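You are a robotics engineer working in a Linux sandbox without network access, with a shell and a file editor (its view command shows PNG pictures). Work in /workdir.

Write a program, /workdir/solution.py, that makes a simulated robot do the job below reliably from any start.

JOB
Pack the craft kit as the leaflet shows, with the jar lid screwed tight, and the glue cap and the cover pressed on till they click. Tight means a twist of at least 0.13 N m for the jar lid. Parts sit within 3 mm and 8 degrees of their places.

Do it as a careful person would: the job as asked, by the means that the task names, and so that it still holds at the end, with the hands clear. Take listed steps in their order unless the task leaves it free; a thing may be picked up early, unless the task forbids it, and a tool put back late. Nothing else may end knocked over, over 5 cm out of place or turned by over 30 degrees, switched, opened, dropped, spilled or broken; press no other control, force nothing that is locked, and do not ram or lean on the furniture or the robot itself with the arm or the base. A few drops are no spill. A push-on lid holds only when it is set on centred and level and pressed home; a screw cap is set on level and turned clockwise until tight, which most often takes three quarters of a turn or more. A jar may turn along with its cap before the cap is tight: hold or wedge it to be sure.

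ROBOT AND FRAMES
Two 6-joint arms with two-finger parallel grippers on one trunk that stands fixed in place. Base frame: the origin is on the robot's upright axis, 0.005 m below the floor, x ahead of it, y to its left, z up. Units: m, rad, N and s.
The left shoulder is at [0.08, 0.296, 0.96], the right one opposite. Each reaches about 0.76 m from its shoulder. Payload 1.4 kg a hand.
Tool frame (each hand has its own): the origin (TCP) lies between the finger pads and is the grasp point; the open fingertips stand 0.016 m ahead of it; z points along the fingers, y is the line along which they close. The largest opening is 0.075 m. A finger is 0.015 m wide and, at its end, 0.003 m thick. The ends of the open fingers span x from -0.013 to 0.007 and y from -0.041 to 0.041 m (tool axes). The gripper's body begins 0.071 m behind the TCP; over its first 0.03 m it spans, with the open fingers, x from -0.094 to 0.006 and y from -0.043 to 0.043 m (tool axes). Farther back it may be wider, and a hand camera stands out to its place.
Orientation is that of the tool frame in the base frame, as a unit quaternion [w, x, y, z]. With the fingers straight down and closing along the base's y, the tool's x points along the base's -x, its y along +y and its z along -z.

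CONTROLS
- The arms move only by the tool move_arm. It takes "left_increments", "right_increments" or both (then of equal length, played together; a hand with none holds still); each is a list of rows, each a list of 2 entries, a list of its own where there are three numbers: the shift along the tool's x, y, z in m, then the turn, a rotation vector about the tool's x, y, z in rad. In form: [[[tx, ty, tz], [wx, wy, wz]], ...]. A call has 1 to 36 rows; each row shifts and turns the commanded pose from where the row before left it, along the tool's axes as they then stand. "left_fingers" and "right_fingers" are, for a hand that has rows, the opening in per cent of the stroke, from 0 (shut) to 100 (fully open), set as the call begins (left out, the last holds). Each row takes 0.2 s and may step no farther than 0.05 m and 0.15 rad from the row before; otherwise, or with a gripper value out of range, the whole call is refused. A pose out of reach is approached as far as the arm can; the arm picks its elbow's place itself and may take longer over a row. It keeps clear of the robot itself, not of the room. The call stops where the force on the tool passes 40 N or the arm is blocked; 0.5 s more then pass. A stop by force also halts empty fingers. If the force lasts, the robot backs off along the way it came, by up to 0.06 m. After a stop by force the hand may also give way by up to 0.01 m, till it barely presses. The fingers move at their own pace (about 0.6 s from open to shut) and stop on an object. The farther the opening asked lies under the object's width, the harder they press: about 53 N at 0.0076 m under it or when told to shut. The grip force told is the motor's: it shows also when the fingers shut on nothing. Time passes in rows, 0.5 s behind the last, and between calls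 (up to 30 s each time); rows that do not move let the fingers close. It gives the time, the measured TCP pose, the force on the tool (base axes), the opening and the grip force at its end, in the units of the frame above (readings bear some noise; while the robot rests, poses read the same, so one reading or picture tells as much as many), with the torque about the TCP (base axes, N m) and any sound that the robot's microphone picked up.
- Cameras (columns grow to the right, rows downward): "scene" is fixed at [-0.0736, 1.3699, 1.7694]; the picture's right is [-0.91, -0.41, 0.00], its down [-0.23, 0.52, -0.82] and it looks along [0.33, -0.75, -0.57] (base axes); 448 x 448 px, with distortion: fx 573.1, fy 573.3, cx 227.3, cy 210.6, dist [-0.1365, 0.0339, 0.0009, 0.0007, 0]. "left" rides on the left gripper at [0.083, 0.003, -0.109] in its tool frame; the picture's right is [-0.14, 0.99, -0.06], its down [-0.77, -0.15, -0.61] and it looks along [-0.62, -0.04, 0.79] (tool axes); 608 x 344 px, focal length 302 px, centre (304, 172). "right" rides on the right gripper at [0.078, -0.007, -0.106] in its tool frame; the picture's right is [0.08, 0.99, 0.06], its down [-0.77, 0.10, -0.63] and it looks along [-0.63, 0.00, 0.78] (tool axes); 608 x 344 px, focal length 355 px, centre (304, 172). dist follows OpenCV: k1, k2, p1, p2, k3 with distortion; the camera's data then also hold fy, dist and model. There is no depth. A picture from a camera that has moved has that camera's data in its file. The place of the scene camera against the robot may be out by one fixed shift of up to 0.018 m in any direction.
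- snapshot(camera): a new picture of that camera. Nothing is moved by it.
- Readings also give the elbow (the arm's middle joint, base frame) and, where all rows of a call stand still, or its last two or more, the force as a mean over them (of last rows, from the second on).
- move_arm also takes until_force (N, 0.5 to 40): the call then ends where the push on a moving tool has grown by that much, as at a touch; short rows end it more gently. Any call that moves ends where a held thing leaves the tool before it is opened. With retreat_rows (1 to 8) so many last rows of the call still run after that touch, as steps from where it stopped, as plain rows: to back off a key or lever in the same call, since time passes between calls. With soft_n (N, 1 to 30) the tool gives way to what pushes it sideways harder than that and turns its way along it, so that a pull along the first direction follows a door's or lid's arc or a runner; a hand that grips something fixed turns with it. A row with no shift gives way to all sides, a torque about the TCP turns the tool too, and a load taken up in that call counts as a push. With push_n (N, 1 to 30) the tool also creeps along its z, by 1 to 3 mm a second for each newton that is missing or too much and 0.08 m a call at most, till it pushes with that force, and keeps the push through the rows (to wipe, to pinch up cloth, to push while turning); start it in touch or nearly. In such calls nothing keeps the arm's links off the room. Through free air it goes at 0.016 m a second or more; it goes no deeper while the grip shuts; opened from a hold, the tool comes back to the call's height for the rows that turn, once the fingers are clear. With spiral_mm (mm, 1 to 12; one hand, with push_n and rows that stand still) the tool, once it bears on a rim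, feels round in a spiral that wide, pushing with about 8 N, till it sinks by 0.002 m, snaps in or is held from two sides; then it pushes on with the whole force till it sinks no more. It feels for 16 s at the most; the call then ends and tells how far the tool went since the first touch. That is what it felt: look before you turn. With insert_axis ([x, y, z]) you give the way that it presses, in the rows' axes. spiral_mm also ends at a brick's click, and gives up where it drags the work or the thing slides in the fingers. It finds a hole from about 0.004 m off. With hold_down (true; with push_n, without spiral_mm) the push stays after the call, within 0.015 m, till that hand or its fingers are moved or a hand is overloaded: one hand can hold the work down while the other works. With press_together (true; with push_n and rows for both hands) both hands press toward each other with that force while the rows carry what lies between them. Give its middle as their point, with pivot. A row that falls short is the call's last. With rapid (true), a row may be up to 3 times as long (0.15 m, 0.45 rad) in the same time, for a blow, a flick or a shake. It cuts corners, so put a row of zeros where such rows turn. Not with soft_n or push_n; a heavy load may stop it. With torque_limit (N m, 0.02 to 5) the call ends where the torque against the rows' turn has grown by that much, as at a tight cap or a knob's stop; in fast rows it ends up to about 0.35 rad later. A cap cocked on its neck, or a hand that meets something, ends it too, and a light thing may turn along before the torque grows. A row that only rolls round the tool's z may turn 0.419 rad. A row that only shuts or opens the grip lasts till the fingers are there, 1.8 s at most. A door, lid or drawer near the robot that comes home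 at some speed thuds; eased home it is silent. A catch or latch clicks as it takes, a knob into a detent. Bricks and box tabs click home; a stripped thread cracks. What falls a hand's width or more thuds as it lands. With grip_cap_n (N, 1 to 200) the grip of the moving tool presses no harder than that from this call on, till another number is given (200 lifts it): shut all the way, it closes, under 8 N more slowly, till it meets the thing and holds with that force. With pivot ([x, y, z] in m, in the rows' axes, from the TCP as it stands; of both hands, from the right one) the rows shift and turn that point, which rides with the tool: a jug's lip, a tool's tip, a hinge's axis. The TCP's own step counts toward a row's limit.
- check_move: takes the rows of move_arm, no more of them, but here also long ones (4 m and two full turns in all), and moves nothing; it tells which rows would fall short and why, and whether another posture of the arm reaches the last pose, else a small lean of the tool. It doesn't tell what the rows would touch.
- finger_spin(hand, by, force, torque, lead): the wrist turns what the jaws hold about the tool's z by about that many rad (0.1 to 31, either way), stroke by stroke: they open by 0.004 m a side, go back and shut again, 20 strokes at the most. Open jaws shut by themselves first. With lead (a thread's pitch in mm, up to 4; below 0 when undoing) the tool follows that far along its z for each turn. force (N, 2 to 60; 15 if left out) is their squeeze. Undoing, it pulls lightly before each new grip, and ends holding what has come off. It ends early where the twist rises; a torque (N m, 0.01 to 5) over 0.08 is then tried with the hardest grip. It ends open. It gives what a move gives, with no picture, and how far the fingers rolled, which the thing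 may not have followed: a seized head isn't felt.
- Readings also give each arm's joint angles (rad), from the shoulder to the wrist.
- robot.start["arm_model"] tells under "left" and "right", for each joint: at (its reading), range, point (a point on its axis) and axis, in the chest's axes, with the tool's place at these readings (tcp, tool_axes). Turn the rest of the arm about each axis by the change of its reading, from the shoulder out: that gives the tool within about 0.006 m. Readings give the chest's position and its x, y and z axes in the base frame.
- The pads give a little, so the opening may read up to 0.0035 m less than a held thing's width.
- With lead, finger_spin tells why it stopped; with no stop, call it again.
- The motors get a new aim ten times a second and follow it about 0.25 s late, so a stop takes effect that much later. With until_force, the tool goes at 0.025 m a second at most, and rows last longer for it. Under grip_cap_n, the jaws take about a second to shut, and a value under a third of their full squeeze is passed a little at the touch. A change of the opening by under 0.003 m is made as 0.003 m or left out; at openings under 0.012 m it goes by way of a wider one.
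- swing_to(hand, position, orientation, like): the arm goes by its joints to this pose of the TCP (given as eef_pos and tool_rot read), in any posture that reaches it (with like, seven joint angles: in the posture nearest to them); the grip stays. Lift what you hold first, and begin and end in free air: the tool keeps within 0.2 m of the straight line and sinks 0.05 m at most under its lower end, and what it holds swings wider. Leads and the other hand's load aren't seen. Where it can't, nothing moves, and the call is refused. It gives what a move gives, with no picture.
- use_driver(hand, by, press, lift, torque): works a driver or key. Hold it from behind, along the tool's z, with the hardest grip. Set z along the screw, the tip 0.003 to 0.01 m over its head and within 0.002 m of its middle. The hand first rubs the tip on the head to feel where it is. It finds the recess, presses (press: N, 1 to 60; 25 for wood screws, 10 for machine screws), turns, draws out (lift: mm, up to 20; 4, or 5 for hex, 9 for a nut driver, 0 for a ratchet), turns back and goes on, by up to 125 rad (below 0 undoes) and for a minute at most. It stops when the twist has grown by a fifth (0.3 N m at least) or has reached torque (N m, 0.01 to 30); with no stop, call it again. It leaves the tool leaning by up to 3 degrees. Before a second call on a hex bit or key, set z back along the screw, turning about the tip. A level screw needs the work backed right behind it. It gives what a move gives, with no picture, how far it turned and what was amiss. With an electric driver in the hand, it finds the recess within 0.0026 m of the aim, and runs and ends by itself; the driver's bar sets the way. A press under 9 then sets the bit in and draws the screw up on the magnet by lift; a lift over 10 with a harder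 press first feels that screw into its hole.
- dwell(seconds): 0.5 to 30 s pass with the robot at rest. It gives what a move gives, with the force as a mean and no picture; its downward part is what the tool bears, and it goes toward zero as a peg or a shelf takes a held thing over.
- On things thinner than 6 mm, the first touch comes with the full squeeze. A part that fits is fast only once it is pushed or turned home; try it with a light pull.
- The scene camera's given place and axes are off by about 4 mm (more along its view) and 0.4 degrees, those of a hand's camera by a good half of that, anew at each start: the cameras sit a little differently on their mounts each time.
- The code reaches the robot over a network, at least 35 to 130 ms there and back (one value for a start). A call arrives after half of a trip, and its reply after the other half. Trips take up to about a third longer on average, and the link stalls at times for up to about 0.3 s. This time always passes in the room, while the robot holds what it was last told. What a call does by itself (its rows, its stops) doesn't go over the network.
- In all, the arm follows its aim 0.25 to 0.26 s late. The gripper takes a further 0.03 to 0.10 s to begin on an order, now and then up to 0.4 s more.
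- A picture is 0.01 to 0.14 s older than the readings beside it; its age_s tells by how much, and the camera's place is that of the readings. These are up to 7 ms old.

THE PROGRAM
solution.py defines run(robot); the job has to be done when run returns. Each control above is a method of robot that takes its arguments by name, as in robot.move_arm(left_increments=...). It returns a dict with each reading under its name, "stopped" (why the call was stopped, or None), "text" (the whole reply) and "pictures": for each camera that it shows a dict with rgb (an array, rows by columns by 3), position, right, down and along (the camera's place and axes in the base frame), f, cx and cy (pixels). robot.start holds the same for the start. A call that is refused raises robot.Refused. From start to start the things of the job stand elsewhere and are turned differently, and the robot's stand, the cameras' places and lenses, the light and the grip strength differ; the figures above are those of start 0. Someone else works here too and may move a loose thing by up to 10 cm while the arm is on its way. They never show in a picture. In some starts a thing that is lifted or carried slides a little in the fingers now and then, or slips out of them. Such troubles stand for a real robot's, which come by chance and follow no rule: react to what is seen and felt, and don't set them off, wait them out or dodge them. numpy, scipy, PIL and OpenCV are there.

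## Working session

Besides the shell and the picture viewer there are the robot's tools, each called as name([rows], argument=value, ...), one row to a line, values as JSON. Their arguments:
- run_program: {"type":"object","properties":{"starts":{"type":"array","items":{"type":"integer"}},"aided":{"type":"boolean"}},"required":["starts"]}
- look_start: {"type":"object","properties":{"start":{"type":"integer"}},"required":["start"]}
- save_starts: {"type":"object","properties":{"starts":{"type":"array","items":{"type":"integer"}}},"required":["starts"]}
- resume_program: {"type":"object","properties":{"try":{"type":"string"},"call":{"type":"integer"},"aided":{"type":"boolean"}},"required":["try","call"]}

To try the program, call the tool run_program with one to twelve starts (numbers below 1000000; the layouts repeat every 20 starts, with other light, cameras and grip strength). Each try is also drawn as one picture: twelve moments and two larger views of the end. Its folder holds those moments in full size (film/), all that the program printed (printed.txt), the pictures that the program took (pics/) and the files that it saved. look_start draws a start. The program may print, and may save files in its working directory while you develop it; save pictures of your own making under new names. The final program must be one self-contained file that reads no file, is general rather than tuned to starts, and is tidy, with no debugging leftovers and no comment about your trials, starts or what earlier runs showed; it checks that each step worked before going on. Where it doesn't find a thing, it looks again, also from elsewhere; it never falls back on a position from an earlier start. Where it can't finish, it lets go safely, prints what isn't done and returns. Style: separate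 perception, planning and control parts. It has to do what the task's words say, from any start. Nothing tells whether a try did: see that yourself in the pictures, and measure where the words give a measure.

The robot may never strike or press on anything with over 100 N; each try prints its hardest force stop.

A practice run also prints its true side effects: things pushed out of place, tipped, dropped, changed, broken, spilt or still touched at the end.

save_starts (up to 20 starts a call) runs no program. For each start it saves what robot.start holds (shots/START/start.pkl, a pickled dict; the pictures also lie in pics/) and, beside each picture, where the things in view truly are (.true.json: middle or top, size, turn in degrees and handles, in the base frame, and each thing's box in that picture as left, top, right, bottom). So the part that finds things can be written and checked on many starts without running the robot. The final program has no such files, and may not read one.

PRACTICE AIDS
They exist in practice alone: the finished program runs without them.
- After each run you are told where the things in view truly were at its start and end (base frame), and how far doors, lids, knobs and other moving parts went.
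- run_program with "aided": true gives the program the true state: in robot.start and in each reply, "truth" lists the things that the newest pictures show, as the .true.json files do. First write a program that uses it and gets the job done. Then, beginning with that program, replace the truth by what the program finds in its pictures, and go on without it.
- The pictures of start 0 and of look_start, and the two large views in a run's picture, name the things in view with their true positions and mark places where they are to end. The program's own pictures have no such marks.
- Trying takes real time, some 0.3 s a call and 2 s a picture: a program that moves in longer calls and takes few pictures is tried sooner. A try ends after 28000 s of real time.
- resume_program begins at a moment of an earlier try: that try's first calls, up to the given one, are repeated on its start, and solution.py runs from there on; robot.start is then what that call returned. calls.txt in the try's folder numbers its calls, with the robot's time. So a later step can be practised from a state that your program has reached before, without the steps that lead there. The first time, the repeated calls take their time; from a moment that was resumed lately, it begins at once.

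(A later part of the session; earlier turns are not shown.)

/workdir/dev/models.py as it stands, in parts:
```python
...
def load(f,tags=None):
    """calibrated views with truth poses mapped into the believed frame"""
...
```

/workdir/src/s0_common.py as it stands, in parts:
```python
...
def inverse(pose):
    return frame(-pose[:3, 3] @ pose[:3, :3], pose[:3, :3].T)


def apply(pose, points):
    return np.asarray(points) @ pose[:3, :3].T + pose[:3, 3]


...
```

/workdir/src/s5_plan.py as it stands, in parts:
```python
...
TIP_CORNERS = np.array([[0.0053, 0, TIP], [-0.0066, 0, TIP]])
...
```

View /workdir/runs/022_start103/film.png

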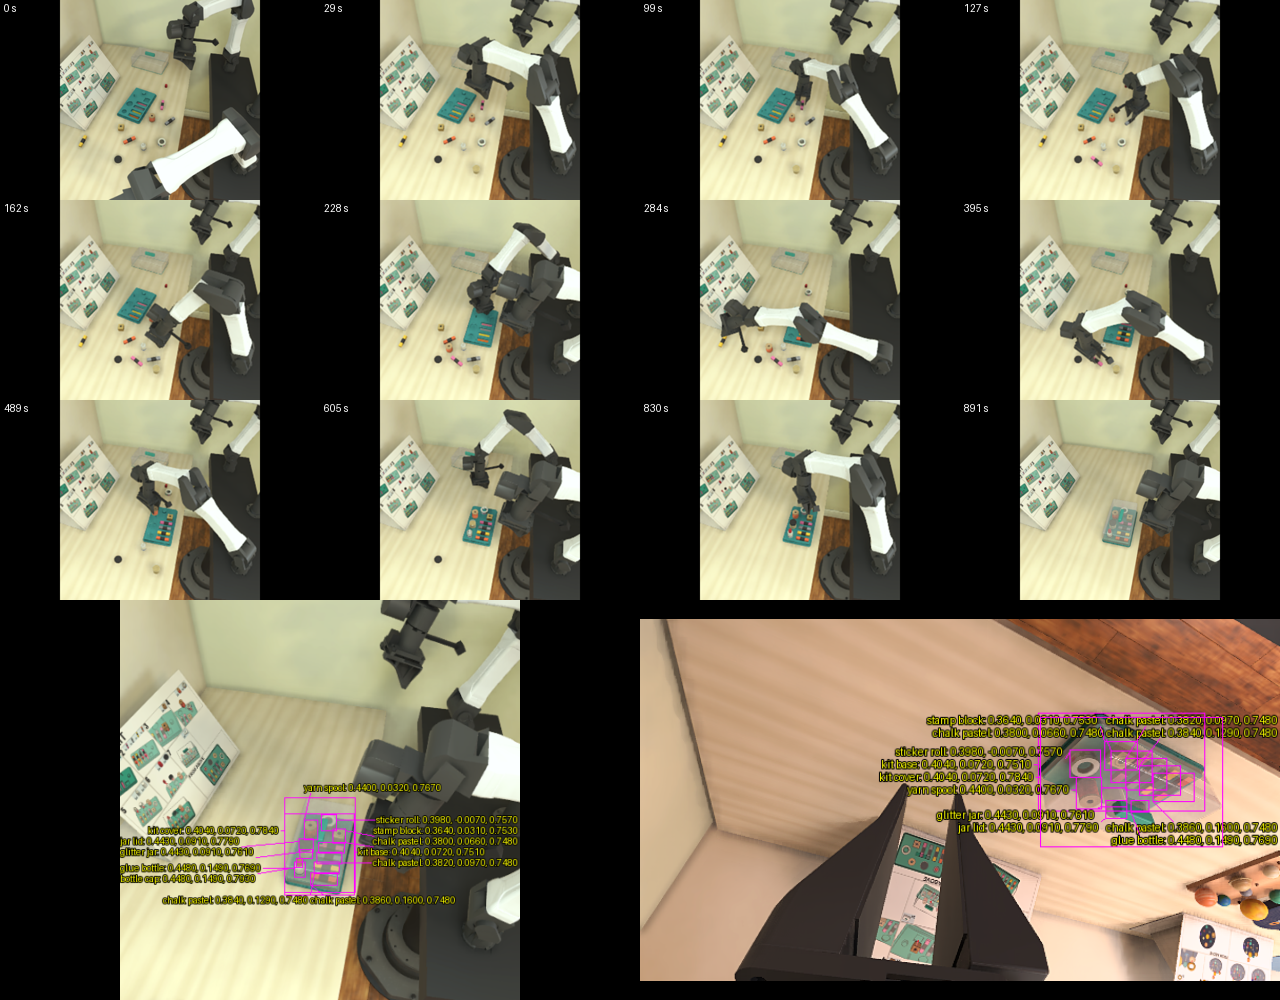

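```bash
cd /workdir; W=140 dev/lg 022_start108 . "MOVE|gauge|DONE|SETB|FIND|DOUBT" | head -75
```

```text
 FIND {'orange chalk': [291.0, 155.0], 'yellow chalk': [555.0, 189.0], 'grey chalk': [391.0, -263.0], 'pink chalk': [453.0, 385.0], 'stamp':
MOVE @33 base slide left lean0 w22.6 cost0.0 [488.6 -24.1] [428.6 -24.1] cpu34
MOVE @46 stamp relay left lean7 w30 cost1.0 [294.5  47.3] [375. 175.] cpu35
MOVE @62 base slide left lean0 w22.6 cost0.0 [426.7 -20.6] [406.7  -0.6] cpu37
MOVE @72 orange chalk seat right lean14 w15 cost0.2 [291.  154.9] [498.8 -11.2] cpu38
 gauge [-5.5 -0.6 26.6 -0.2  0.3  0.3] TRUE [5.  2.2] z[26. 41.] tilt1 yaw1.0
 gauge [-0.1  1.1 10.5  0.4  0.2  0.4] TRUE [ 0.3 -2. ] z[10. 25.] tilt0 yaw1.0
 gauge [-0.7 -0.2  9.4  0.   0.2 -0.1] TRUE [0.4 0.2] z[ 9. 24.] tilt0 yaw0.0
 gaugeS [-0.  -0.8  2.1  0.1  0.1 -0.1] TRUE [0.4 0.2] z[ 0. 16.] tilt0 yaw0.0
 DONE orange chalk TRUE [-0.1 -1.1] z[ 0. 15.] tilt0 yaw0.0
MOVE @98 yellow chalk seat left lean7 w15 cost0.2 [555.4 188.7] [474.   4.] cpu40
 gauge [ 1.5  0.1 29.  -0.3 -0.1 -0.3] TRUE [-1.6 -0.8] z[28. 43.] tilt0 yaw0.0
 gauge [ 0.7  1.7  8.8  0.1 -0.   0.3] TRUE [ 0.1 -2.3] z[ 8. 23.] tilt0 yaw0.0
 gauge [-0.9  0.4  9.2  0.2  0.1 -0.1] TRUE [1.2 0.4] z[ 8. 23.] tilt0 yaw0.0
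 gauge [-0.5  0.   8.5  0.1  0.1  0. ] TRUE [ 0.2 -0. ] z[ 8. 23.] tilt0 yaw0.0
 gaugeS [ 0.6 -0.3  5.7  0.1 -0.5  0.1] TRUE [-0.2  0.9] z[ 5. 20.] tilt0 yaw0.0
 gauge [ 1.2 -0.7 11.6  0.  -0.5  0.1] TRUE [-1.1  0.5] z[11. 26.] tilt0 yaw0.0
 gauge [ 0.   0.5 10.1  0.   0.1  0.2] TRUE [ 0.2 -0. ] z[ 9. 24.] tilt0 yaw0.0
 gaugeS [ 0.4 -0.1  5.8 -0.  -0.1  0.2] TRUE [ 0.2 -0. ] z[ 5. 20.] tilt0 yaw0.0
 gauge [ 2.4 -1.6 14.2 -0.2 -0.8  0.2] TRUE [-2.8  1.9] z[13. 28.] tilt1 yaw0.0
 gauge [-0.4 -0.6 10.   0.1 -0.  -0. ] TRUE [0.4 2.2] z[ 9. 24.] tilt0 yaw0.0
 gaugeS [ 0.2 -0.   5.8  0.1 -0.3  0.1] TRUE [ 0.2 -0. ] z[ 5. 20.] tilt0 yaw0.0
 gauge [ 2.3 -1.4 14.7 -0.2 -0.7  0.3] TRUE [-2.4  1. ] z[14. 29.] tilt1 yaw0.0
 gauge [ 0.6  1.6 10.5 -0.2  0.  -0.3] TRUE [ 0.6 -1. ] z[ 9. 25.] tilt0 yaw0.0
 gaugeS [ 2.1 -0.9  7.5 -0.6 -0.4 -0.4] TRUE [-1.5  1.4] z[ 7. 22.] tilt1 yaw0.0
 gauge [ 4.5 -2.7 16.4 -1.  -0.7 -0.3] TRUE [-5.   2.1] z[15. 31.] tilt1 yaw0.0
 gauge [ 1.8 -2.1 13.8 -0.2 -0.3  0.4] TRUE [-1.9  2.3] z[13. 28.] tilt1 yaw0.0
 gauge [-0.9 -2.9  9.8  0.  -0.   0.2] TRUE [-0.4  4. ] z[ 9. 24.] tilt0 yaw0.0
 gaugeS [-1.1 -2.   6.2  0.2 -0.2  0.2] TRUE [0.9 3.5] z[ 4. 22.] tilt2 yaw0.0
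 gauge [ 0.4 -3.5 12.3  0.  -0.6  0.2] TRUE [-1.7  4.6] z[10. 29.] tilt3 yaw0.0
 gauge [ 0.2  2.4  8.3  0.3  0.2 -0.3] TRUE [ 0.6 -1. ] z[ 6. 25.] tilt3 yaw-1.0
 gauge [ 0.3  2.1  9.4  0.1  0.2 -0.1] TRUE [ 0.6 -1. ] z[ 7. 26.] tilt3 yaw0.0
 gauge [ 2.   2.7 12.3 -0.  -0.1  0.1] TRUE [-1.2 -1.7] z[10. 29.] tilt4 yaw0.0
 gauge [ 0.2  2.9  9.1  0.   0.1 -0.2] TRUE [ 1.9 -1.5] z[ 6. 25.] tilt3 yaw0.0
 gaugeS [ 0.4  1.7  6.6 -3.2  0.3 -1. ] TRUE [ 0.6 -1. ] z[ 3. 22.] tilt4 yaw0.0
SETBACK the yellow chalk doesn't go in
MOVE @191 yellow chalk seat left lean7 w15 cost0.3 [558.9 187.8] [487.1   6.2] cpu47
 gauge [ 8.4 -0.3 27.2 -0.  -0.2  0.3] TRUE [-8.1 -3.6] z[24. 40.] tilt1 yaw-180.0
 gauge [ 3.1  0.7 12.   0.1  0.1  0.3] TRUE [-3.1 -2.5] z[ 9. 25.] tilt1 yaw-180.0
 gauge [-1.1 -0.6  8.8  0.1  0.  -0.6] TRUE [ 0.2 -0. ] z[ 6. 22.] tilt1 yaw-180.0
 gauge [ 0.2 -1.8 11.7 -0.3 -0.1 -0.1] TRUE [-1.1  0.5] z[ 9. 25.] tilt1 yaw-180.0
 gauge [ 1.9 -1.5 10.3 -0.4 -0.1  0. ] TRUE [-2.9 -0.3] z[ 8. 23.] tilt0 yaw-180.0
 gauge [-0.6  0.5  8.5  0.1  0.1  0.1] TRUE [ 0.6 -1. ] z[ 6. 22.] tilt1 yaw-180.0
 gaugeS [ 0.2 -0.1  3.6 -0.  -0.   0.1] TRUE [-0.7 -0.4] z[ 1. 17.] tilt1 yaw-180.0
 DOUBT yellow chalk False TRUE [-0.7 -0.4] z[ 0. 15.] tilt0 yaw-180.0
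 DONE yellow chalk TRUE [-0.7 -0.4] z[ 0. 15.] tilt0 yaw-180.0
MOVE @231 grey chalk seat right lean7 w15 cost0.1 [ 393.4 -261.2] [444.7  19.2] cpu49
 gauge [-1.1  2.3 30.8  0.3 -0.1  0.2] TRUE [ 1.8 -1.7] z[29. 45.] tilt1 yaw-179.0
 gauge [-0.8 -0.7  7.8 -0.1  0.1  0.3] TRUE [0.6 1. ] z[ 7. 22.] tilt1 yaw-179.0
 gauge [-0.  -0.1 10.4  0.   0.1  0.1] TRUE [ 0.1 -0.3] z[ 9. 25.] tilt1 yaw-179.0
 gaugeS [ 0.2 -0.   2.8  0.   0.1  0.1] TRUE [ 0.1 -0.3] z[ 2. 17.] tilt1 yaw-179.0
 DONE grey chalk TRUE [ 0.1 -0.3] z[ 0. 15.] tilt0 yaw-179.0
MOVE @256 pink chalk seat left lean14 w15 cost1.0 [458.6 384.3] [414.4  30.8] cpu51
 gauge [ 0.7  4.6 25.1  0.4 -0.4 -0.2] TRUE [ 2.  -2.9] z[23. 39.] tilt1 yaw1.0
 gauge [-1.4 -0.3  9.2  0.2  0.4 -0.1] TRUE [1.9 2.5] z[ 7. 23.] tilt2 yaw1.0
 gauge [-0.5 -0.5  8.9 -0.1 -0.2  0.1] TRUE [1.  2.1] z[ 6. 23.] tilt1 yaw1.0
 gaugeS [-0.8 -0.4  3.2 -1.4  0.3 -0.9] TRUE [0.  1.7] z[ 0. 22.] tilt6 yaw1.0
 DOUBT pink chalk False TRUE [-0.9  1.3] z[ 0. 22.] tilt6 yaw1.0
 DOUBT pink chalk False TRUE [-0.9  1.3] z[ 0. 22.] tilt6 yaw1.0
 DOUBT pink chalk False TRUE [-0.9  1.3] z[ 0. 22.] tilt6 yaw1.0
 DOUBT pink chalk False TRUE [-0.9  1.3] z[ 0. 22.] tilt6 yaw1.0
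SETBACK the pink chalk isn't in its seat
 FIND {'pink chalk': None}
 FIND {'pink chalk': None}
 FIND {'pink chalk': None}
 FIND {'pink chalk': None}
SETBACK the pink chalk doesn't show
 FIND {'pink chalk': None}
 FIND {'pink chalk': None}
 FIND {'pink chalk': None}
 FIND {'pink chalk': None}
SETBACK the pink chalk doesn't show
 FIND {'pink chalk': None}
 FIND {'pink chalk': None}
 FIND {'pink chalk': None}
```

```bash
cd /workdir && W=170 dev/lg 022_start108 "MOVE @98" . | grep -v " pic " | head -52; cd dev; python - <<'E'
from models import *
for i in range(36,46):
    s=pickle.load(open(f'/workdir/runs/022_start108/v{i:03d}.pkl','rb')); st=s['state']
    if st['held']: print(i,st['held'],(apply(inverse(st['in_hand']),TIP_CORNERS)*1000).round(1).tolist(), st['state'][34])
E
```

```text
MOVE @98 yellow chalk seat left lean7 w15 cost0.2 [555.4 188.7] [474.   4.] cpu40
  #99 move r n17 t194.4 [ 245.4 -273.9 1039. ] F [1.2 1.3 2.9] Mz 0.0 o 0.0202  
  #100 move l n16 t198.3 [567.  179.7 790.5] F [ 0.4 -0.3  1.2] Mz -0.01 o 0.0307  
    fit 36 base q0.70 c1.00 sh0.26 n300 [ 4.2  0.5  1.2  0.  -0.2  0.5]
    fit 36 glue bottle q0.73 c0.61 sh0.95 n201 [ 7.4  2.1  2.3  0.  -0.2 -0. ]
    fit 36 yellow chalk q0.77 c0.94 sh0.77 n171 [ 5.2  3.6 -0.7  0.2 -0.   0. ]
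    fit 36 sticker roll q0.74 c0.59 sh0.29 n63 [ 5.   3.1 -0.9  0.1 -0.1  0. ]
    fit 36 jar lid q0.83 c0.97 sh1.00 n124 [ 6.7  2.5 -0.7 -0.   0.  -0. ]
  #102 move l n2 t199.8 [571.  189.7 780.9] F [-7.2  2.1 -0.4] Mz 0.01 o 0.0307  
    fit 37 base q0.70 c1.00 sh0.19 n211 [ 5.8  2.8  1.1  0.  -0.2  0.5]
    fit 37 glue bottle q0.76 c0.52 sh0.78 n165 [ 1.7  1.9  2.6  0.1 -0.  -0. ]
    fit 37 yellow chalk q0.74 c0.92 sh1.00 n235 [ 1.9  1.9  2.7 -0.   0.   0.5]
    fit 37 sticker roll q0.37 c0.50 sh0.48 n103 [-2.6  1.9  0.8 -0.1 -0.1 -0. ]
    fit 37 jar lid q0.81 c0.96 sh0.95 n119 [ 2.   2.5  3.  -0.  -0.1 -0. ]
  #104 move l n7 t202.2 [575.7 189.6 764.2] F [-6.1  1.6  0.2] Mz -0.01 o 0.0307 {'until_force': 22} 
  #105 move l n3 t204.3 [575.5 189.7 762.5] F [-3.6  1.1 -0.2] Mz 0.01 o 0.0142 {'grip_cap_n': 25} 
    fit 38 yellow chalk q0.76 c0.24 sh0.41 n96 [ 0.6 -0.7  1.5 -0.  -0.2  0.3]
  #107 move l n7 t206.6 [573.8 190.1 786.3] F [ 1.1 -0.4 -2. ] Mz -0.01 o 0.0142  
  #108 move l n15 t210.3 [485.6  -7.3 798.5] F [ 1.8 -1.2  0.4] Mz 0.04 o 0.0142  
    fit 39 base q0.70 c1.00 sh0.55 n701 [-3.4 -0.7 -1.   0.1  0.2  0.3]
    fit 39 yellow chalk q0.81 c0.17 sh0.41 n96 [-0.2 -0.2 -0.3 -0.7 -0.9 -0.3]
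    dep 0.36
 gauge [ 1.5  0.1 29.  -0.3 -0.1 -0.3] TRUE [-1.6 -0.8] z[28. 43.] tilt0 yaw0.0
  #110 move l n7 t212.7 [484.5  -6.7 779.2] F [ 2.6 -2.2  0.5] Mz -0.04 o 0.0142 {'until_force': 22} 
  #111 move l n2 t214.0 [485.5  -8.8 782.2] F [ 3.6 -2.5 -1.2] Mz 0.04 o 0.0142 {'until_force': 22} 
  #112 move l n2 t215.1 [483.9  -7.1 779. ] F [-2.7  2.6  0.1] Mz 0.0 o 0.0142 {'until_force': 22} 
    fit 40 base q0.70 c1.00 sh0.53 n660 [-3.1 -1.3  0.1  0.2  0.2  0.1]
    fit 40 yellow chalk q0.78 c0.09 sh0.41 n95 [-0.   0.1  0.1 -0.4 -0.8 -0.3]
    dep 0.22
 gauge [ 0.7  1.7  8.8  0.1 -0.   0.3] TRUE [ 0.1 -2.3] z[ 8. 23.] tilt0 yaw0.0
  #114 move l n2 t216.5 [482.7  -8.8 779.8] F [ 5.  -3.5 -0.4] Mz 0.0 o 0.0142 {'until_force': 22} 
    fit 41 base q0.70 c1.00 sh0.53 n667 [-1.9 -1.4  0.4  0.2  0.1  0.1]
    fit 41 yellow chalk q0.78 c0.10 sh0.41 n96 [ 0.   0.   0.1 -0.5 -1.  -0.3]
    dep 0.24
 gauge [-0.9  0.4  9.2  0.2  0.1 -0.1] TRUE [1.2 0.4] z[ 8. 23.] tilt0 yaw0.0
  #116 move l n2 t217.9 [484.5 -10.1 782.3] F [-4.   3.  -0.2] Mz 0.0 o 0.0142 {'until_force': 22} 
  #117 move l n2 t218.9 [482.2  -7.6 778.4] F [ 0.6 -0.1 -0.3] Mz -0.02 o 0.0142 {'until_force': 22} 
  #118 move l n2 t220.0 [484.4  -9.6 781.3] F [-5.7  3.7  1.2] Mz -0.01 o 0.0142 {'until_force': 22} 
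  #119 move l n2 t221.1 [483.4  -8.8 779.1] F [ 4.7 -3.2 -0.5] Mz 0.02 o 0.0142 {'until_force': 22} 
    fit 42 base q0.70 c1.00 sh0.53 n660 [-1.2 -0.8  0.4  0.1  0.   0.1]
    fit 42 yellow chalk q0.78 c0.10 sh0.41 n96 [ 0.1  0.   0.1 -0.4 -0.9 -0.2]
    dep 0.22
 gauge [-0.5  0.   8.5  0.1  0.1  0. ] TRUE [ 0.2 -0. ] z[ 8. 23.] tilt0 yaw0.0
  #121 move l n8 t223.7 [483.7  -8.7 774.5] F [-2.9  3.2  4.7] Mz 0.02 o 0.0142  
    fit 43 base q0.70 c1.00 sh0.51 n638 [-1.6 -0.2 -1.4  0.2  0.2  0.1]
    fit 43 yellow chalk q0.78 c0.10 sh0.37 n81 [-0.1 -0.2 -0.3 -0.7 -0.4  0.1]
    dep 0.40
 gaugeS [ 0.6 -0.3  5.7  0.1 -0.5  0.1] TRUE [-0.2  0.9] z[ 5. 20.] tilt0 yaw0.0
  #123 move l n5 t225.7 [485.   -8.7 781.9] F [ 0.9 -0.7 -0.6] Mz 0.01 o 0.0142  
    fit 44 base q0.70 c1.00 sh0.51 n645 [-0.1  0.3  0.1  0.1  0.1  0. ]
    fit 44 yellow chalk q0.78 c0.08 sh0.41 n96 [-0.2 -0.4 -0.5 -0.9 -0.9 -0.2]
    dep 0.34
39 yellow chalk [[0.0, 7.5, 2.8], [-0.0, -4.3, 4.2]] 0.9995361240203027
40 yellow chalk [[0.0, 7.5, 2.8], [-0.0, -4.3, 4.2]] 0.9992962534211076
41 yellow chalk [[0.0, 7.5, 2.8], [-0.0, -4.3, 4.2]] 0.9993577824016318
42 yellow chalk [[0.0, 7.5, 2.8], [-0.0, -4.3, 4.2]] 0.9994214007378814
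43 yellow chalk [[0.0, 7.5, 2.8], [-0.0, -4.3, 4.2]] 0.999425207768789
44 yellow chalk [[0.0, 7.5, 2.8], [-0.0, -4.3, 4.2]] 0.9995608950023569
45 yellow chalk [[0.0, 7.5, 2.8], [-0.0, -4.3, 4.2]] 0.9995562188230969
```

```bash
cd /workdir && W=130 dev/lg 022_start103 "MOVE @335" "MOVE|gauge|bottle|dep|move" | head -24; echo; W=140 dev/lg 022_start106 "MOVE.*cover" "MOVE|gauge|fit.*(cover|base)|SETB|FIND|DONE" | head -40
```

```text
MOVE @335 glue bottle seat left lean0 w26 cost0.0 [460.8 233.9] [443.8 160.9] cpu66
  #336 move r n13 t536.6 [ 242.6 -270.9 1040.8] F [-0.4  0.8 -1. ] Mz -0.03 o 0.0201  
  #337 move l n12 t539.7 [464.9 215.1 818.3] F [-3.6  1.7  0.7] Mz 0.02 o 0.0403  
    fit 106 glue bottle q0.65 c0.61 sh1.00 n186 [-1.  -1.8 -0.1  0.   0.   0. ]
  #339 move l n2 t541.1 [463.5 214.6 810.3] F [0.9 0.3 1.2] Mz 0.0 o 0.0403  
    fit 107 glue bottle q0.65 c0.50 sh1.00 n187 [ 0.1 -0.  -0.1  0.1  0.   0. ]
  #341 move l n13 t544.7 [464.  213.9 764.1] F [-1.1  0.3  1.6] Mz 0.04 o 0.0403 {'until_force': 22} 
  #342 move l n3 t547.2 [464.3 214.2 763.8] F [ 4.1 -1.1  3.2] Mz 0.03 o 0.0239 {'grip_cap_n': 15} 
    fit 108 glue bottle q0.71 c0.28 sh0.65 n126 [-0.3  0.   0.2 -0.   0.1 -0. ]
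  #344 move l n7 t549.4 [463.4 214.6 789. ] F [ 0.4 -0.3 -3.3] Mz 0.03 o 0.0239  
  #345 move l n8 t551.7 [445.4 139.8 801.9] F [-0.1 -0.3  1. ] Mz -0.04 o 0.0236  
    fit 109 glue bottle q0.52 c0.12 sh0.79 n154 [-3.4  1.5 -9.4  1.6  3.1 -0. ]
    dep 10.47
 gauge [-1.4 -0.3 19.3  1.5  2.8  0. ] TRUE [2.6 2. ] z[11.5 69.5] tilt0 yaw155.0
  #347 move l n5 t553.8 [443.3 142.6 791.3] F [ 3.7 -2.4  1. ] Mz 0.04 o 0.0236 {'until_force': 22} 
  #348 move l n2 t554.8 [443.7 142.5 791.5] F [ 0.3  0.2 -1.5] Mz 0.02 o 0.0236 {'until_force': 22} 
  #349 move l n2 t555.9 [445.  141.7 792.3] F [ 3.9 -2.2 -1.3] Mz -0.02 o 0.0236 {'until_force': 22} 
    fit 110 glue bottle q0.69 c0.20 sh0.82 n157 [ 3.4 -1.4 -6.2 -1.  -3.2  0. ]
    dep 3.61
 gauge [ 0.5  0.3  2.3 -1.1 -3.4  0. ] TRUE [-1.1 -0.6] z[ 0.5 59.5] tilt3 yaw156.0
  #351 move l n5 t558.0 [448.2 139.4 799.7] F [-2.   0.6  0.9] Mz -0.02 o 0.0236 {'until_force': 22} 
  #352 move l n2 t559.0 [447. 141. 799.] F [ 1.7 -1.2  0.6] Mz 0.05 o 0.0236 {'until_force': 22} 
    fit 111 glue bottle q0.74 c0.28 sh0.83 n158 [ 0.1 -0.  -0.5  0.1  0.3 -0. ]
    dep 0.09

MOVE @446 cover seat right lean14 w16 cost0.2 [ 553.8 -296.5] [363.6 -52.9] cpu71
    fit 144 cover q0.71 c0.91 sh0.67 n279 [ 0.6  1.1 -1.  -0.   0.2  0.3]
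    fit 145 cover q0.72 c0.91 sh0.67 n278 [ 0.2  0.4  0.1 -0.   0.1 -0. ]
    fit 146 cover q0.68 c0.62 sh0.48 n201 [ 0.4 -0.9  0.8  0.   0.1 -0.2]
    fit 147 base q0.55 c1.00 sh0.62 n855 [-0.8 -0.   0.2  0.   0.  -0.1]
    fit 147 cover q0.72 c0.04 sh0.48 n200 [ 0.   0.3  0.3 -0.  -0.1 -0. ]
 gauge [ 1.9 -0.4 73.4 -0.3 -0.3 -0.1] TRUE [-0.6  1.9] z[ 71.8 169.8] tilt1 yaw0.0
    fit 148 base q0.55 c1.00 sh0.62 n855 [-0.8  0.   0.2  0.1  0.  -0.1]
    fit 148 cover q0.72 c0.04 sh0.48 n201 [ 0.   0.3  0.2 -0.  -0.1 -0.1]
 gauge [ 1.9 -0.4 73.4 -0.4 -0.3 -0.1] TRUE [-0.6  1.9] z[ 71.8 169.8] tilt1 yaw0.0
    fit 149 base q0.48 c1.00 sh0.60 n803 [-1.1  0.5  0.   0.1  0.3 -0.1]
    fit 149 cover q0.25 c0.04 sh0.48 n199 [-0.3 -0.6  1.1 -0.1  0.1 -0. ]
SETBACK lost sight of the cover or its seat
    fit 150 cover q0.74 c0.62 sh0.48 n199 [-0.3  0.2  0.4  0.   0.   0.1]
    fit 151 cover q0.70 c0.91 sh0.67 n279 [ 2.7  1.9 -0.2  0.1  0.   0.5]
    fit 152 base q0.77 c1.00 sh0.79 n1138 [-1.7 -0.3  0.5 -0.   0.2  0.1]
    fit 153 base q0.72 c1.00 sh0.90 n1310 [-1.1 -1.9  0.2 -0.   0.1 -0.2]
MOVE @478 cover seat right lean14 w16 cost0.8 [ 556.5 -294.6] [363.6 -53. ] cpu74
    fit 154 cover q0.18 c0.01 sh0.66 n275 [-13.    9.1  -2.2   0.4   0.2  -0.4]
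 FIND {'cover': [511.0, -320.0]}
SETBACK the cover has moved
    fit 155 base q0.78 c1.00 sh0.78 n1109 [-1.7 -0.3  0.5 -0.   0.1  0. ]
    fit 156 base q0.72 c1.00 sh0.88 n1277 [-0.2 -2.4 -0.  -0.   0.1 -0.4]
MOVE @486 cover seat right lean0 w16 cost0.6 [ 511.4 -319.9] [363.5 -53.1] cpu76
    fit 157 cover q0.70 c0.91 sh0.65 n271 [-0.   0.7  0.7  0.1  0.1  0.3]
    fit 158 cover q0.74 c0.90 sh0.65 n269 [0.4 0.7 0.4 0.2 0.1 0.2]
    fit 159 cover q0.70 c0.61 sh0.47 n197 [ 0.6 -0.7  0.3  0.1  0.  -0. ]
    fit 160 base q0.56 c1.00 sh0.66 n870 [ 0.1  0.   0.6  0.  -0.1 -0.1]
    fit 160 cover q0.67 c0.04 sh0.47 n196 [ 0.1  0.7 -0.3  0.   0.  -0.1]
 gauge [-1.4  1.9 73.8  0.5  0.2 -0.1] TRUE [-0.7 -1.2] z[ 72.8 168.8] tilt0 yaw0.0
    fit 161 base q0.55 c1.00 sh0.66 n871 [ 0.1  0.1  0.4  0.  -0.1 -0.1]
    fit 161 cover q0.68 c0.04 sh0.47 n196 [ 0.1  0.9 -0.3  0.   0.  -0.1]
 gauge [-1.5  1.8 73.9  0.4  0.2 -0.1] TRUE [-0.7 -1.2] z[ 72.8 168.8] tilt0 yaw0.0
    fit 162 base q0.49 c1.00 sh0.60 n797 [-0.4 -0.5 -1.2  0.2  0.2 -0.3]
    fit 162 cover q0.26 c0.10 sh0.48 n199 [ 1.9  5.7 -9.   1.6 -0.8 -0.4]
SETBACK lost sight of the cover or its seat
    fit 163 cover q0.74 c0.66 sh0.47 n197 [-0.1  0.   0.1  0.   0.   0.1]
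    fit 164 cover q0.74 c0.91 sh0.65 n272 [0.3 1.1 1.  0.2 0.  0.4]
    fit 165 base q0.77 c1.00 sh0.79 n1137 [-1.1 -0.3  0.5  0.   0.1 -0. ]
    fit 166 base q0.72 c1.00 sh0.91 n1319 [-1.5 -0.5  0.4 -0.   0.1 -0. ]
```

```bash
cd /workdir && W=135 dev/lg 022_start102 . "MOVE|gaugeS|DONE|SETB|FIND|DOUBT" | head -82; W=400 dev/lg 022_start102 . FIND | head -1
```

```text
 FIND {'orange chalk': [605.0, 183.0], 'yellow chalk': [388.0, -86.0], 'grey chalk': [600.0, 273.0], 'pink chalk': [512.0, -13.0], 'sta
MOVE @33 jar lid relay right lean0 w37 cost1.5 [ 429.3 -385.8] [450. -75.] cpu37
SETBACK stopped in row 6 (right hand): the force on the tool changed by as much as was asked; the commanded pose now lies on the row's 
MOVE @40 jar lid relay right lean21 w37 cost1.8 [ 430.1 -387.1] [450. -75.] cpu38
MOVE @58 spool relay right lean0 w34 cost1.2 [ 407.3 -268.2] [425.   0.] cpu39
MOVE @76 glue bottle relay right lean7 w26 cost1.3 [ 443.8 -172. ] [500. -75.] cpu41
 FIND {'glitter jar': None}
 FIND {'glitter jar': [502.0, 156.0]}
MOVE @101 base slide right lean14 w22.6 cost0.0 [ 596.9 -232.7] [ 456.9 -252.7] cpu43
MOVE @112 orange chalk relay left lean27 w15 cost3.0 [604.7 182.1] [475. 100.] cpu44
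MOVE @132 orange chalk seat right lean27 w15 cost0.6 [477.6  97.8] [ 420.7 -170.2] cpu45
 gaugeS [-1.6 -0.4  1.9  0.1 -0.6  0.4] TRUE [ 1.2 -0.7] z[ 0.5 16.5] tilt2 yaw180.0
 DONE orange chalk TRUE [0.3 0.3] z[-0.5 13.5] tilt0 yaw180.0
MOVE @156 yellow chalk seat right lean0 w15 cost0.1 [389.8 -85.4] [ 426.  -199.8] cpu47
 gaugeS [-0.1 -0.5  3.1 -0.1  0.  -0.2] TRUE [1.1 1.5] z[ 2.5 16.5] tilt0 yaw180.0
 DONE yellow chalk TRUE [-0.   0.6] z[-0.5 13.5] tilt0 yaw180.0
MOVE @176 grey chalk relay left lean27 w66 cost2.4 [600.6 275.8] [400. -75.] cpu49
 FIND {'glue cap': [699.0, -82.0]}
MOVE @193 grey chalk seat right lean0 w15 cost0.1 [399.9 -76.9] [ 430.3 -230.3] cpu50
 gaugeS [-0.   0.2  2.4 -0.   0.4 -0.1] TRUE [-0.4  0.9] z[ 1.5 15.5] tilt0 yaw0.0
 DONE grey chalk TRUE [-0.4  0.9] z[-0.5 13.5] tilt0 yaw0.0
MOVE @216 pink chalk seat right lean14 w15 cost0.2 [515.9 -14.5] [ 432.7 -261.5] cpu52
 gaugeS [-0.4 -0.4  5.2 -0.3  0.1  0.2] TRUE [0.2 0.1] z[ 4.5 18.5] tilt1 yaw0.0
 gaugeS [-0.4  0.2  5.2 -0.1  0.  -0.1] TRUE [-0.8  0.2] z[ 3.5 19.5] tilt1 yaw0.0
 gaugeS [ 1.2 -0.1  5.9  0.2 -3.1 -0. ] TRUE [0.4 2.1] z[ 2.5 20.5] tilt3 yaw0.0
 gaugeS [-1.1  0.3  5.5  0.1  0.1  0. ] TRUE [-0.8  0.2] z[ 3.5 18.5] tilt1 yaw0.0
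 gaugeS [ 2.9  0.6  5.9  0.2 -4.1  0.4] TRUE [-0.5  4.2] z[ 1.5 20.5] tilt5 yaw1.0
 gaugeS [-2.4 -0.2  5.5 -0.  -0.2 -0.1] TRUE [ 0.1 -0.9] z[ 3.5 18.5] tilt1 yaw0.0
SETBACK the pink chalk doesn't go in
SETBACK the hand doesn't get to its place
 FIND {'pink chalk': [507.0, -26.0]}
MOVE @293 pink chalk seat right lean14 w15 cost0.7 [506.9 -25.5] [ 437.5 -260.7] cpu58
 gaugeS [-0.8  0.3  2.  -0.   0.1  0. ] TRUE [-0.8  0.2] z[ 0.5 15.5] tilt1 yaw1.0
 DONE pink chalk TRUE [ 0.8 -0.1] z[-0.5 13.5] tilt0 yaw0.0
MOVE @312 stamp seat right lean21 w30 cost0.3 [487.  47.] [ 428.2 -298.3] cpu60
 gaugeS [ 0.1 -0.9  5.5  0.3 -5.3 -0.1] TRUE [0.4 0.4] z[ 2.5 31.5] tilt8 yaw180.0
 gaugeS [-1.8 -0.   1.5 -0.4  0.5 -0.1] TRUE [-0.3 -0.3] z[-0.5 26.5] tilt2 yaw180.0
 DONE stamp TRUE [-0.8 -0.1] z[-0.5 25.5] tilt0 yaw180.0
MOVE @353 spool seat right lean0 w34 cost0.0 [428.3  -1.8] [ 512.8 -282.1] cpu63
 gaugeS [-0.4  0.1  0.7  0.1 -0.7 -0. ] TRUE [-0.5 -1. ] z[-0.2 39.8] tilt1 yaw229.0
 DONE spool TRUE [-0.5 -1. ] z[-0.2 39.8] tilt0 yaw229.0
MOVE @371 sticker roll relay right lean44 w42 cost2.4 [ 725.5 -357.7] [ 400. -100.] cpu65
 FIND {'glitter jar': None}
 FIND {'glitter jar': [502.0, 154.0]}
MOVE @390 sticker roll seat right lean7 w42 cost0.2 [ 398.9 -100.8] [ 481.6 -328.7] cpu66
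 gaugeS [ 1.1 -0.6  0.2 -0.1  0.2  0. ] TRUE [-0.4  0.9] z[-0.2 19.8] tilt0 yaw-57.0
 DONE sticker roll TRUE [-0.4  0.9] z[-0.2 18.8] tilt0 yaw-57.0
MOVE @414 glue bottle seat right lean7 w26 cost0.0 [500.5 -75. ] [ 497.2 -164.7] cpu68
 FIND {'glitter jar': None}
 gaugeS [ 0.1 -0.1  0.5 -0.1  0.2 -0. ] TRUE [-0.4 -0.5] z[-0.5 56.5] tilt0 yaw-10.0
 DONE glue bottle TRUE [-0.4 -0.5] z[-0.5 56.5] tilt0 yaw-10.0
 FIND {'glitter jar': [502.0, 154.0]}
MOVE @436 glitter jar relay left lean0 w36 cost1.1 [501.6 154.3] [425.   0.] cpu71
MOVE @451 glitter jar seat right lean0 w36 cost0.0 [425.7   0.2] [ 505.8 -223.8] cpu71
 gaugeS [-0.5 -0.1  0.3 -0.   0.2 -0. ] TRUE [-0.9  0.3] z[-0.5 40.5] tilt0 yaw220.0
 DONE glitter jar TRUE [-0.9  0.3] z[-0.5 40.5] tilt0 yaw220.0
MOVE @471 glue cap relay right lean49 w17 cost2.3 [697.5 -76.6] [425.   0.] cpu73
MOVE @486 glue cap seat right lean0 w17 cost0.0 [425.1   1.8] [ 498.2 -164.5] cpu74
 gaugeS [-0.6 -0.6  1.6  0.  -0.2 -0. ] TRUE [ 0.5 -0.6] z[ 0.9 19.9] tilt0 yaw137.0
 DONE glue cap TRUE [ 0.5 -0.6] z[-0.1 18.9] tilt0 yaw137.0
MOVE @510 jar lid seat right lean0 w37 cost0.0 [451.3 -75.8] [ 505.4 -223.5] cpu75
 gaugeS [ 0.9  0.1  5.8 -0.2 -0.3  0. ] TRUE [0.3 1.1] z[ 5.1 15.1] tilt0 yaw246.0
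 DONE jar lid TRUE [0.1 0.1] z[ 4.1 14.1] tilt0 yaw246.0
MOVE @538 jar lid screw right lean0 w37 cost-2.0 [ 506.1 -223.7] [ 506.1 -223.7] cpu78
 DONE jar lid TRUE [-0.  -0.9] z[ 3.1 13.1] tilt0 yaw126.0 2.1 0 False
MOVE @551 jar lid screw right lean0 w37 cost-2.0 [ 505.7 -223.4] [ 505.7 -223.4] cpu79
 DONE jar lid TRUE [-0.  -0.9] z[ 2.1 12.1] tilt0 yaw6.0 4.2 0 False
MOVE @566 jar lid screw right lean0 w37 cost-2.0 [ 505.3 -223.2] [ 505.3 -223.2] cpu80
 DONE jar lid TRUE [0.1 0.1] z[ 1.1 11.1] tilt0 yaw246.0 6.3 0 False
MOVE @579 jar lid screw right lean0 w37 cost-2.0 [ 505.2 -223.2] [ 505.2 -223.2] cpu80
 DONE jar lid TRUE [ 1.1 -0. ] z[ 0.1 10.1] tilt0 yaw126.0 8.4 0 False
MOVE @592 jar lid screw right lean0 w37 cost-2.0 [ 505.1 -223.1] [ 505.1 -223.1] cpu81
 DONE jar lid TRUE [-0.  -0.9] z[ 0.1 10.1] tilt0 yaw6.0 10.4 0 False
MOVE @606 jar lid screw right lean0 w37 cost-2.0 [ 505.  -223.1] [ 505.  -223.1] cpu82
 DONE jar lid TRUE [ 1. -1.] z[ 0.1 10.1] tilt0 yaw-11.0 10.7 1 True
 FIND {'cover': None}
SETBACK the cover doesn't show
 FIND {'cover': None}
SETBACK the cover doesn't show
 FIND {'cover': None}
SETBACK the cover doesn't show
 FIND {'cover': None}
 FIND {'orange chalk': [605.0, 183.0], 'yellow chalk': [388.0, -86.0], 'grey chalk': [600.0, 273.0], 'pink chalk': [512.0, -13.0], 'stamp': [484.0, 47.0], 'spool': [404.0, -267.0], 'sticker roll': [721.0, -356.0], 'glue bottle': [442.0, -173.0], 'glitter jar': [502.0, 156.0], 'glue cap': [693.0, -78.0], 'jar lid': [429.0, -386.0], 'cover': None}
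```

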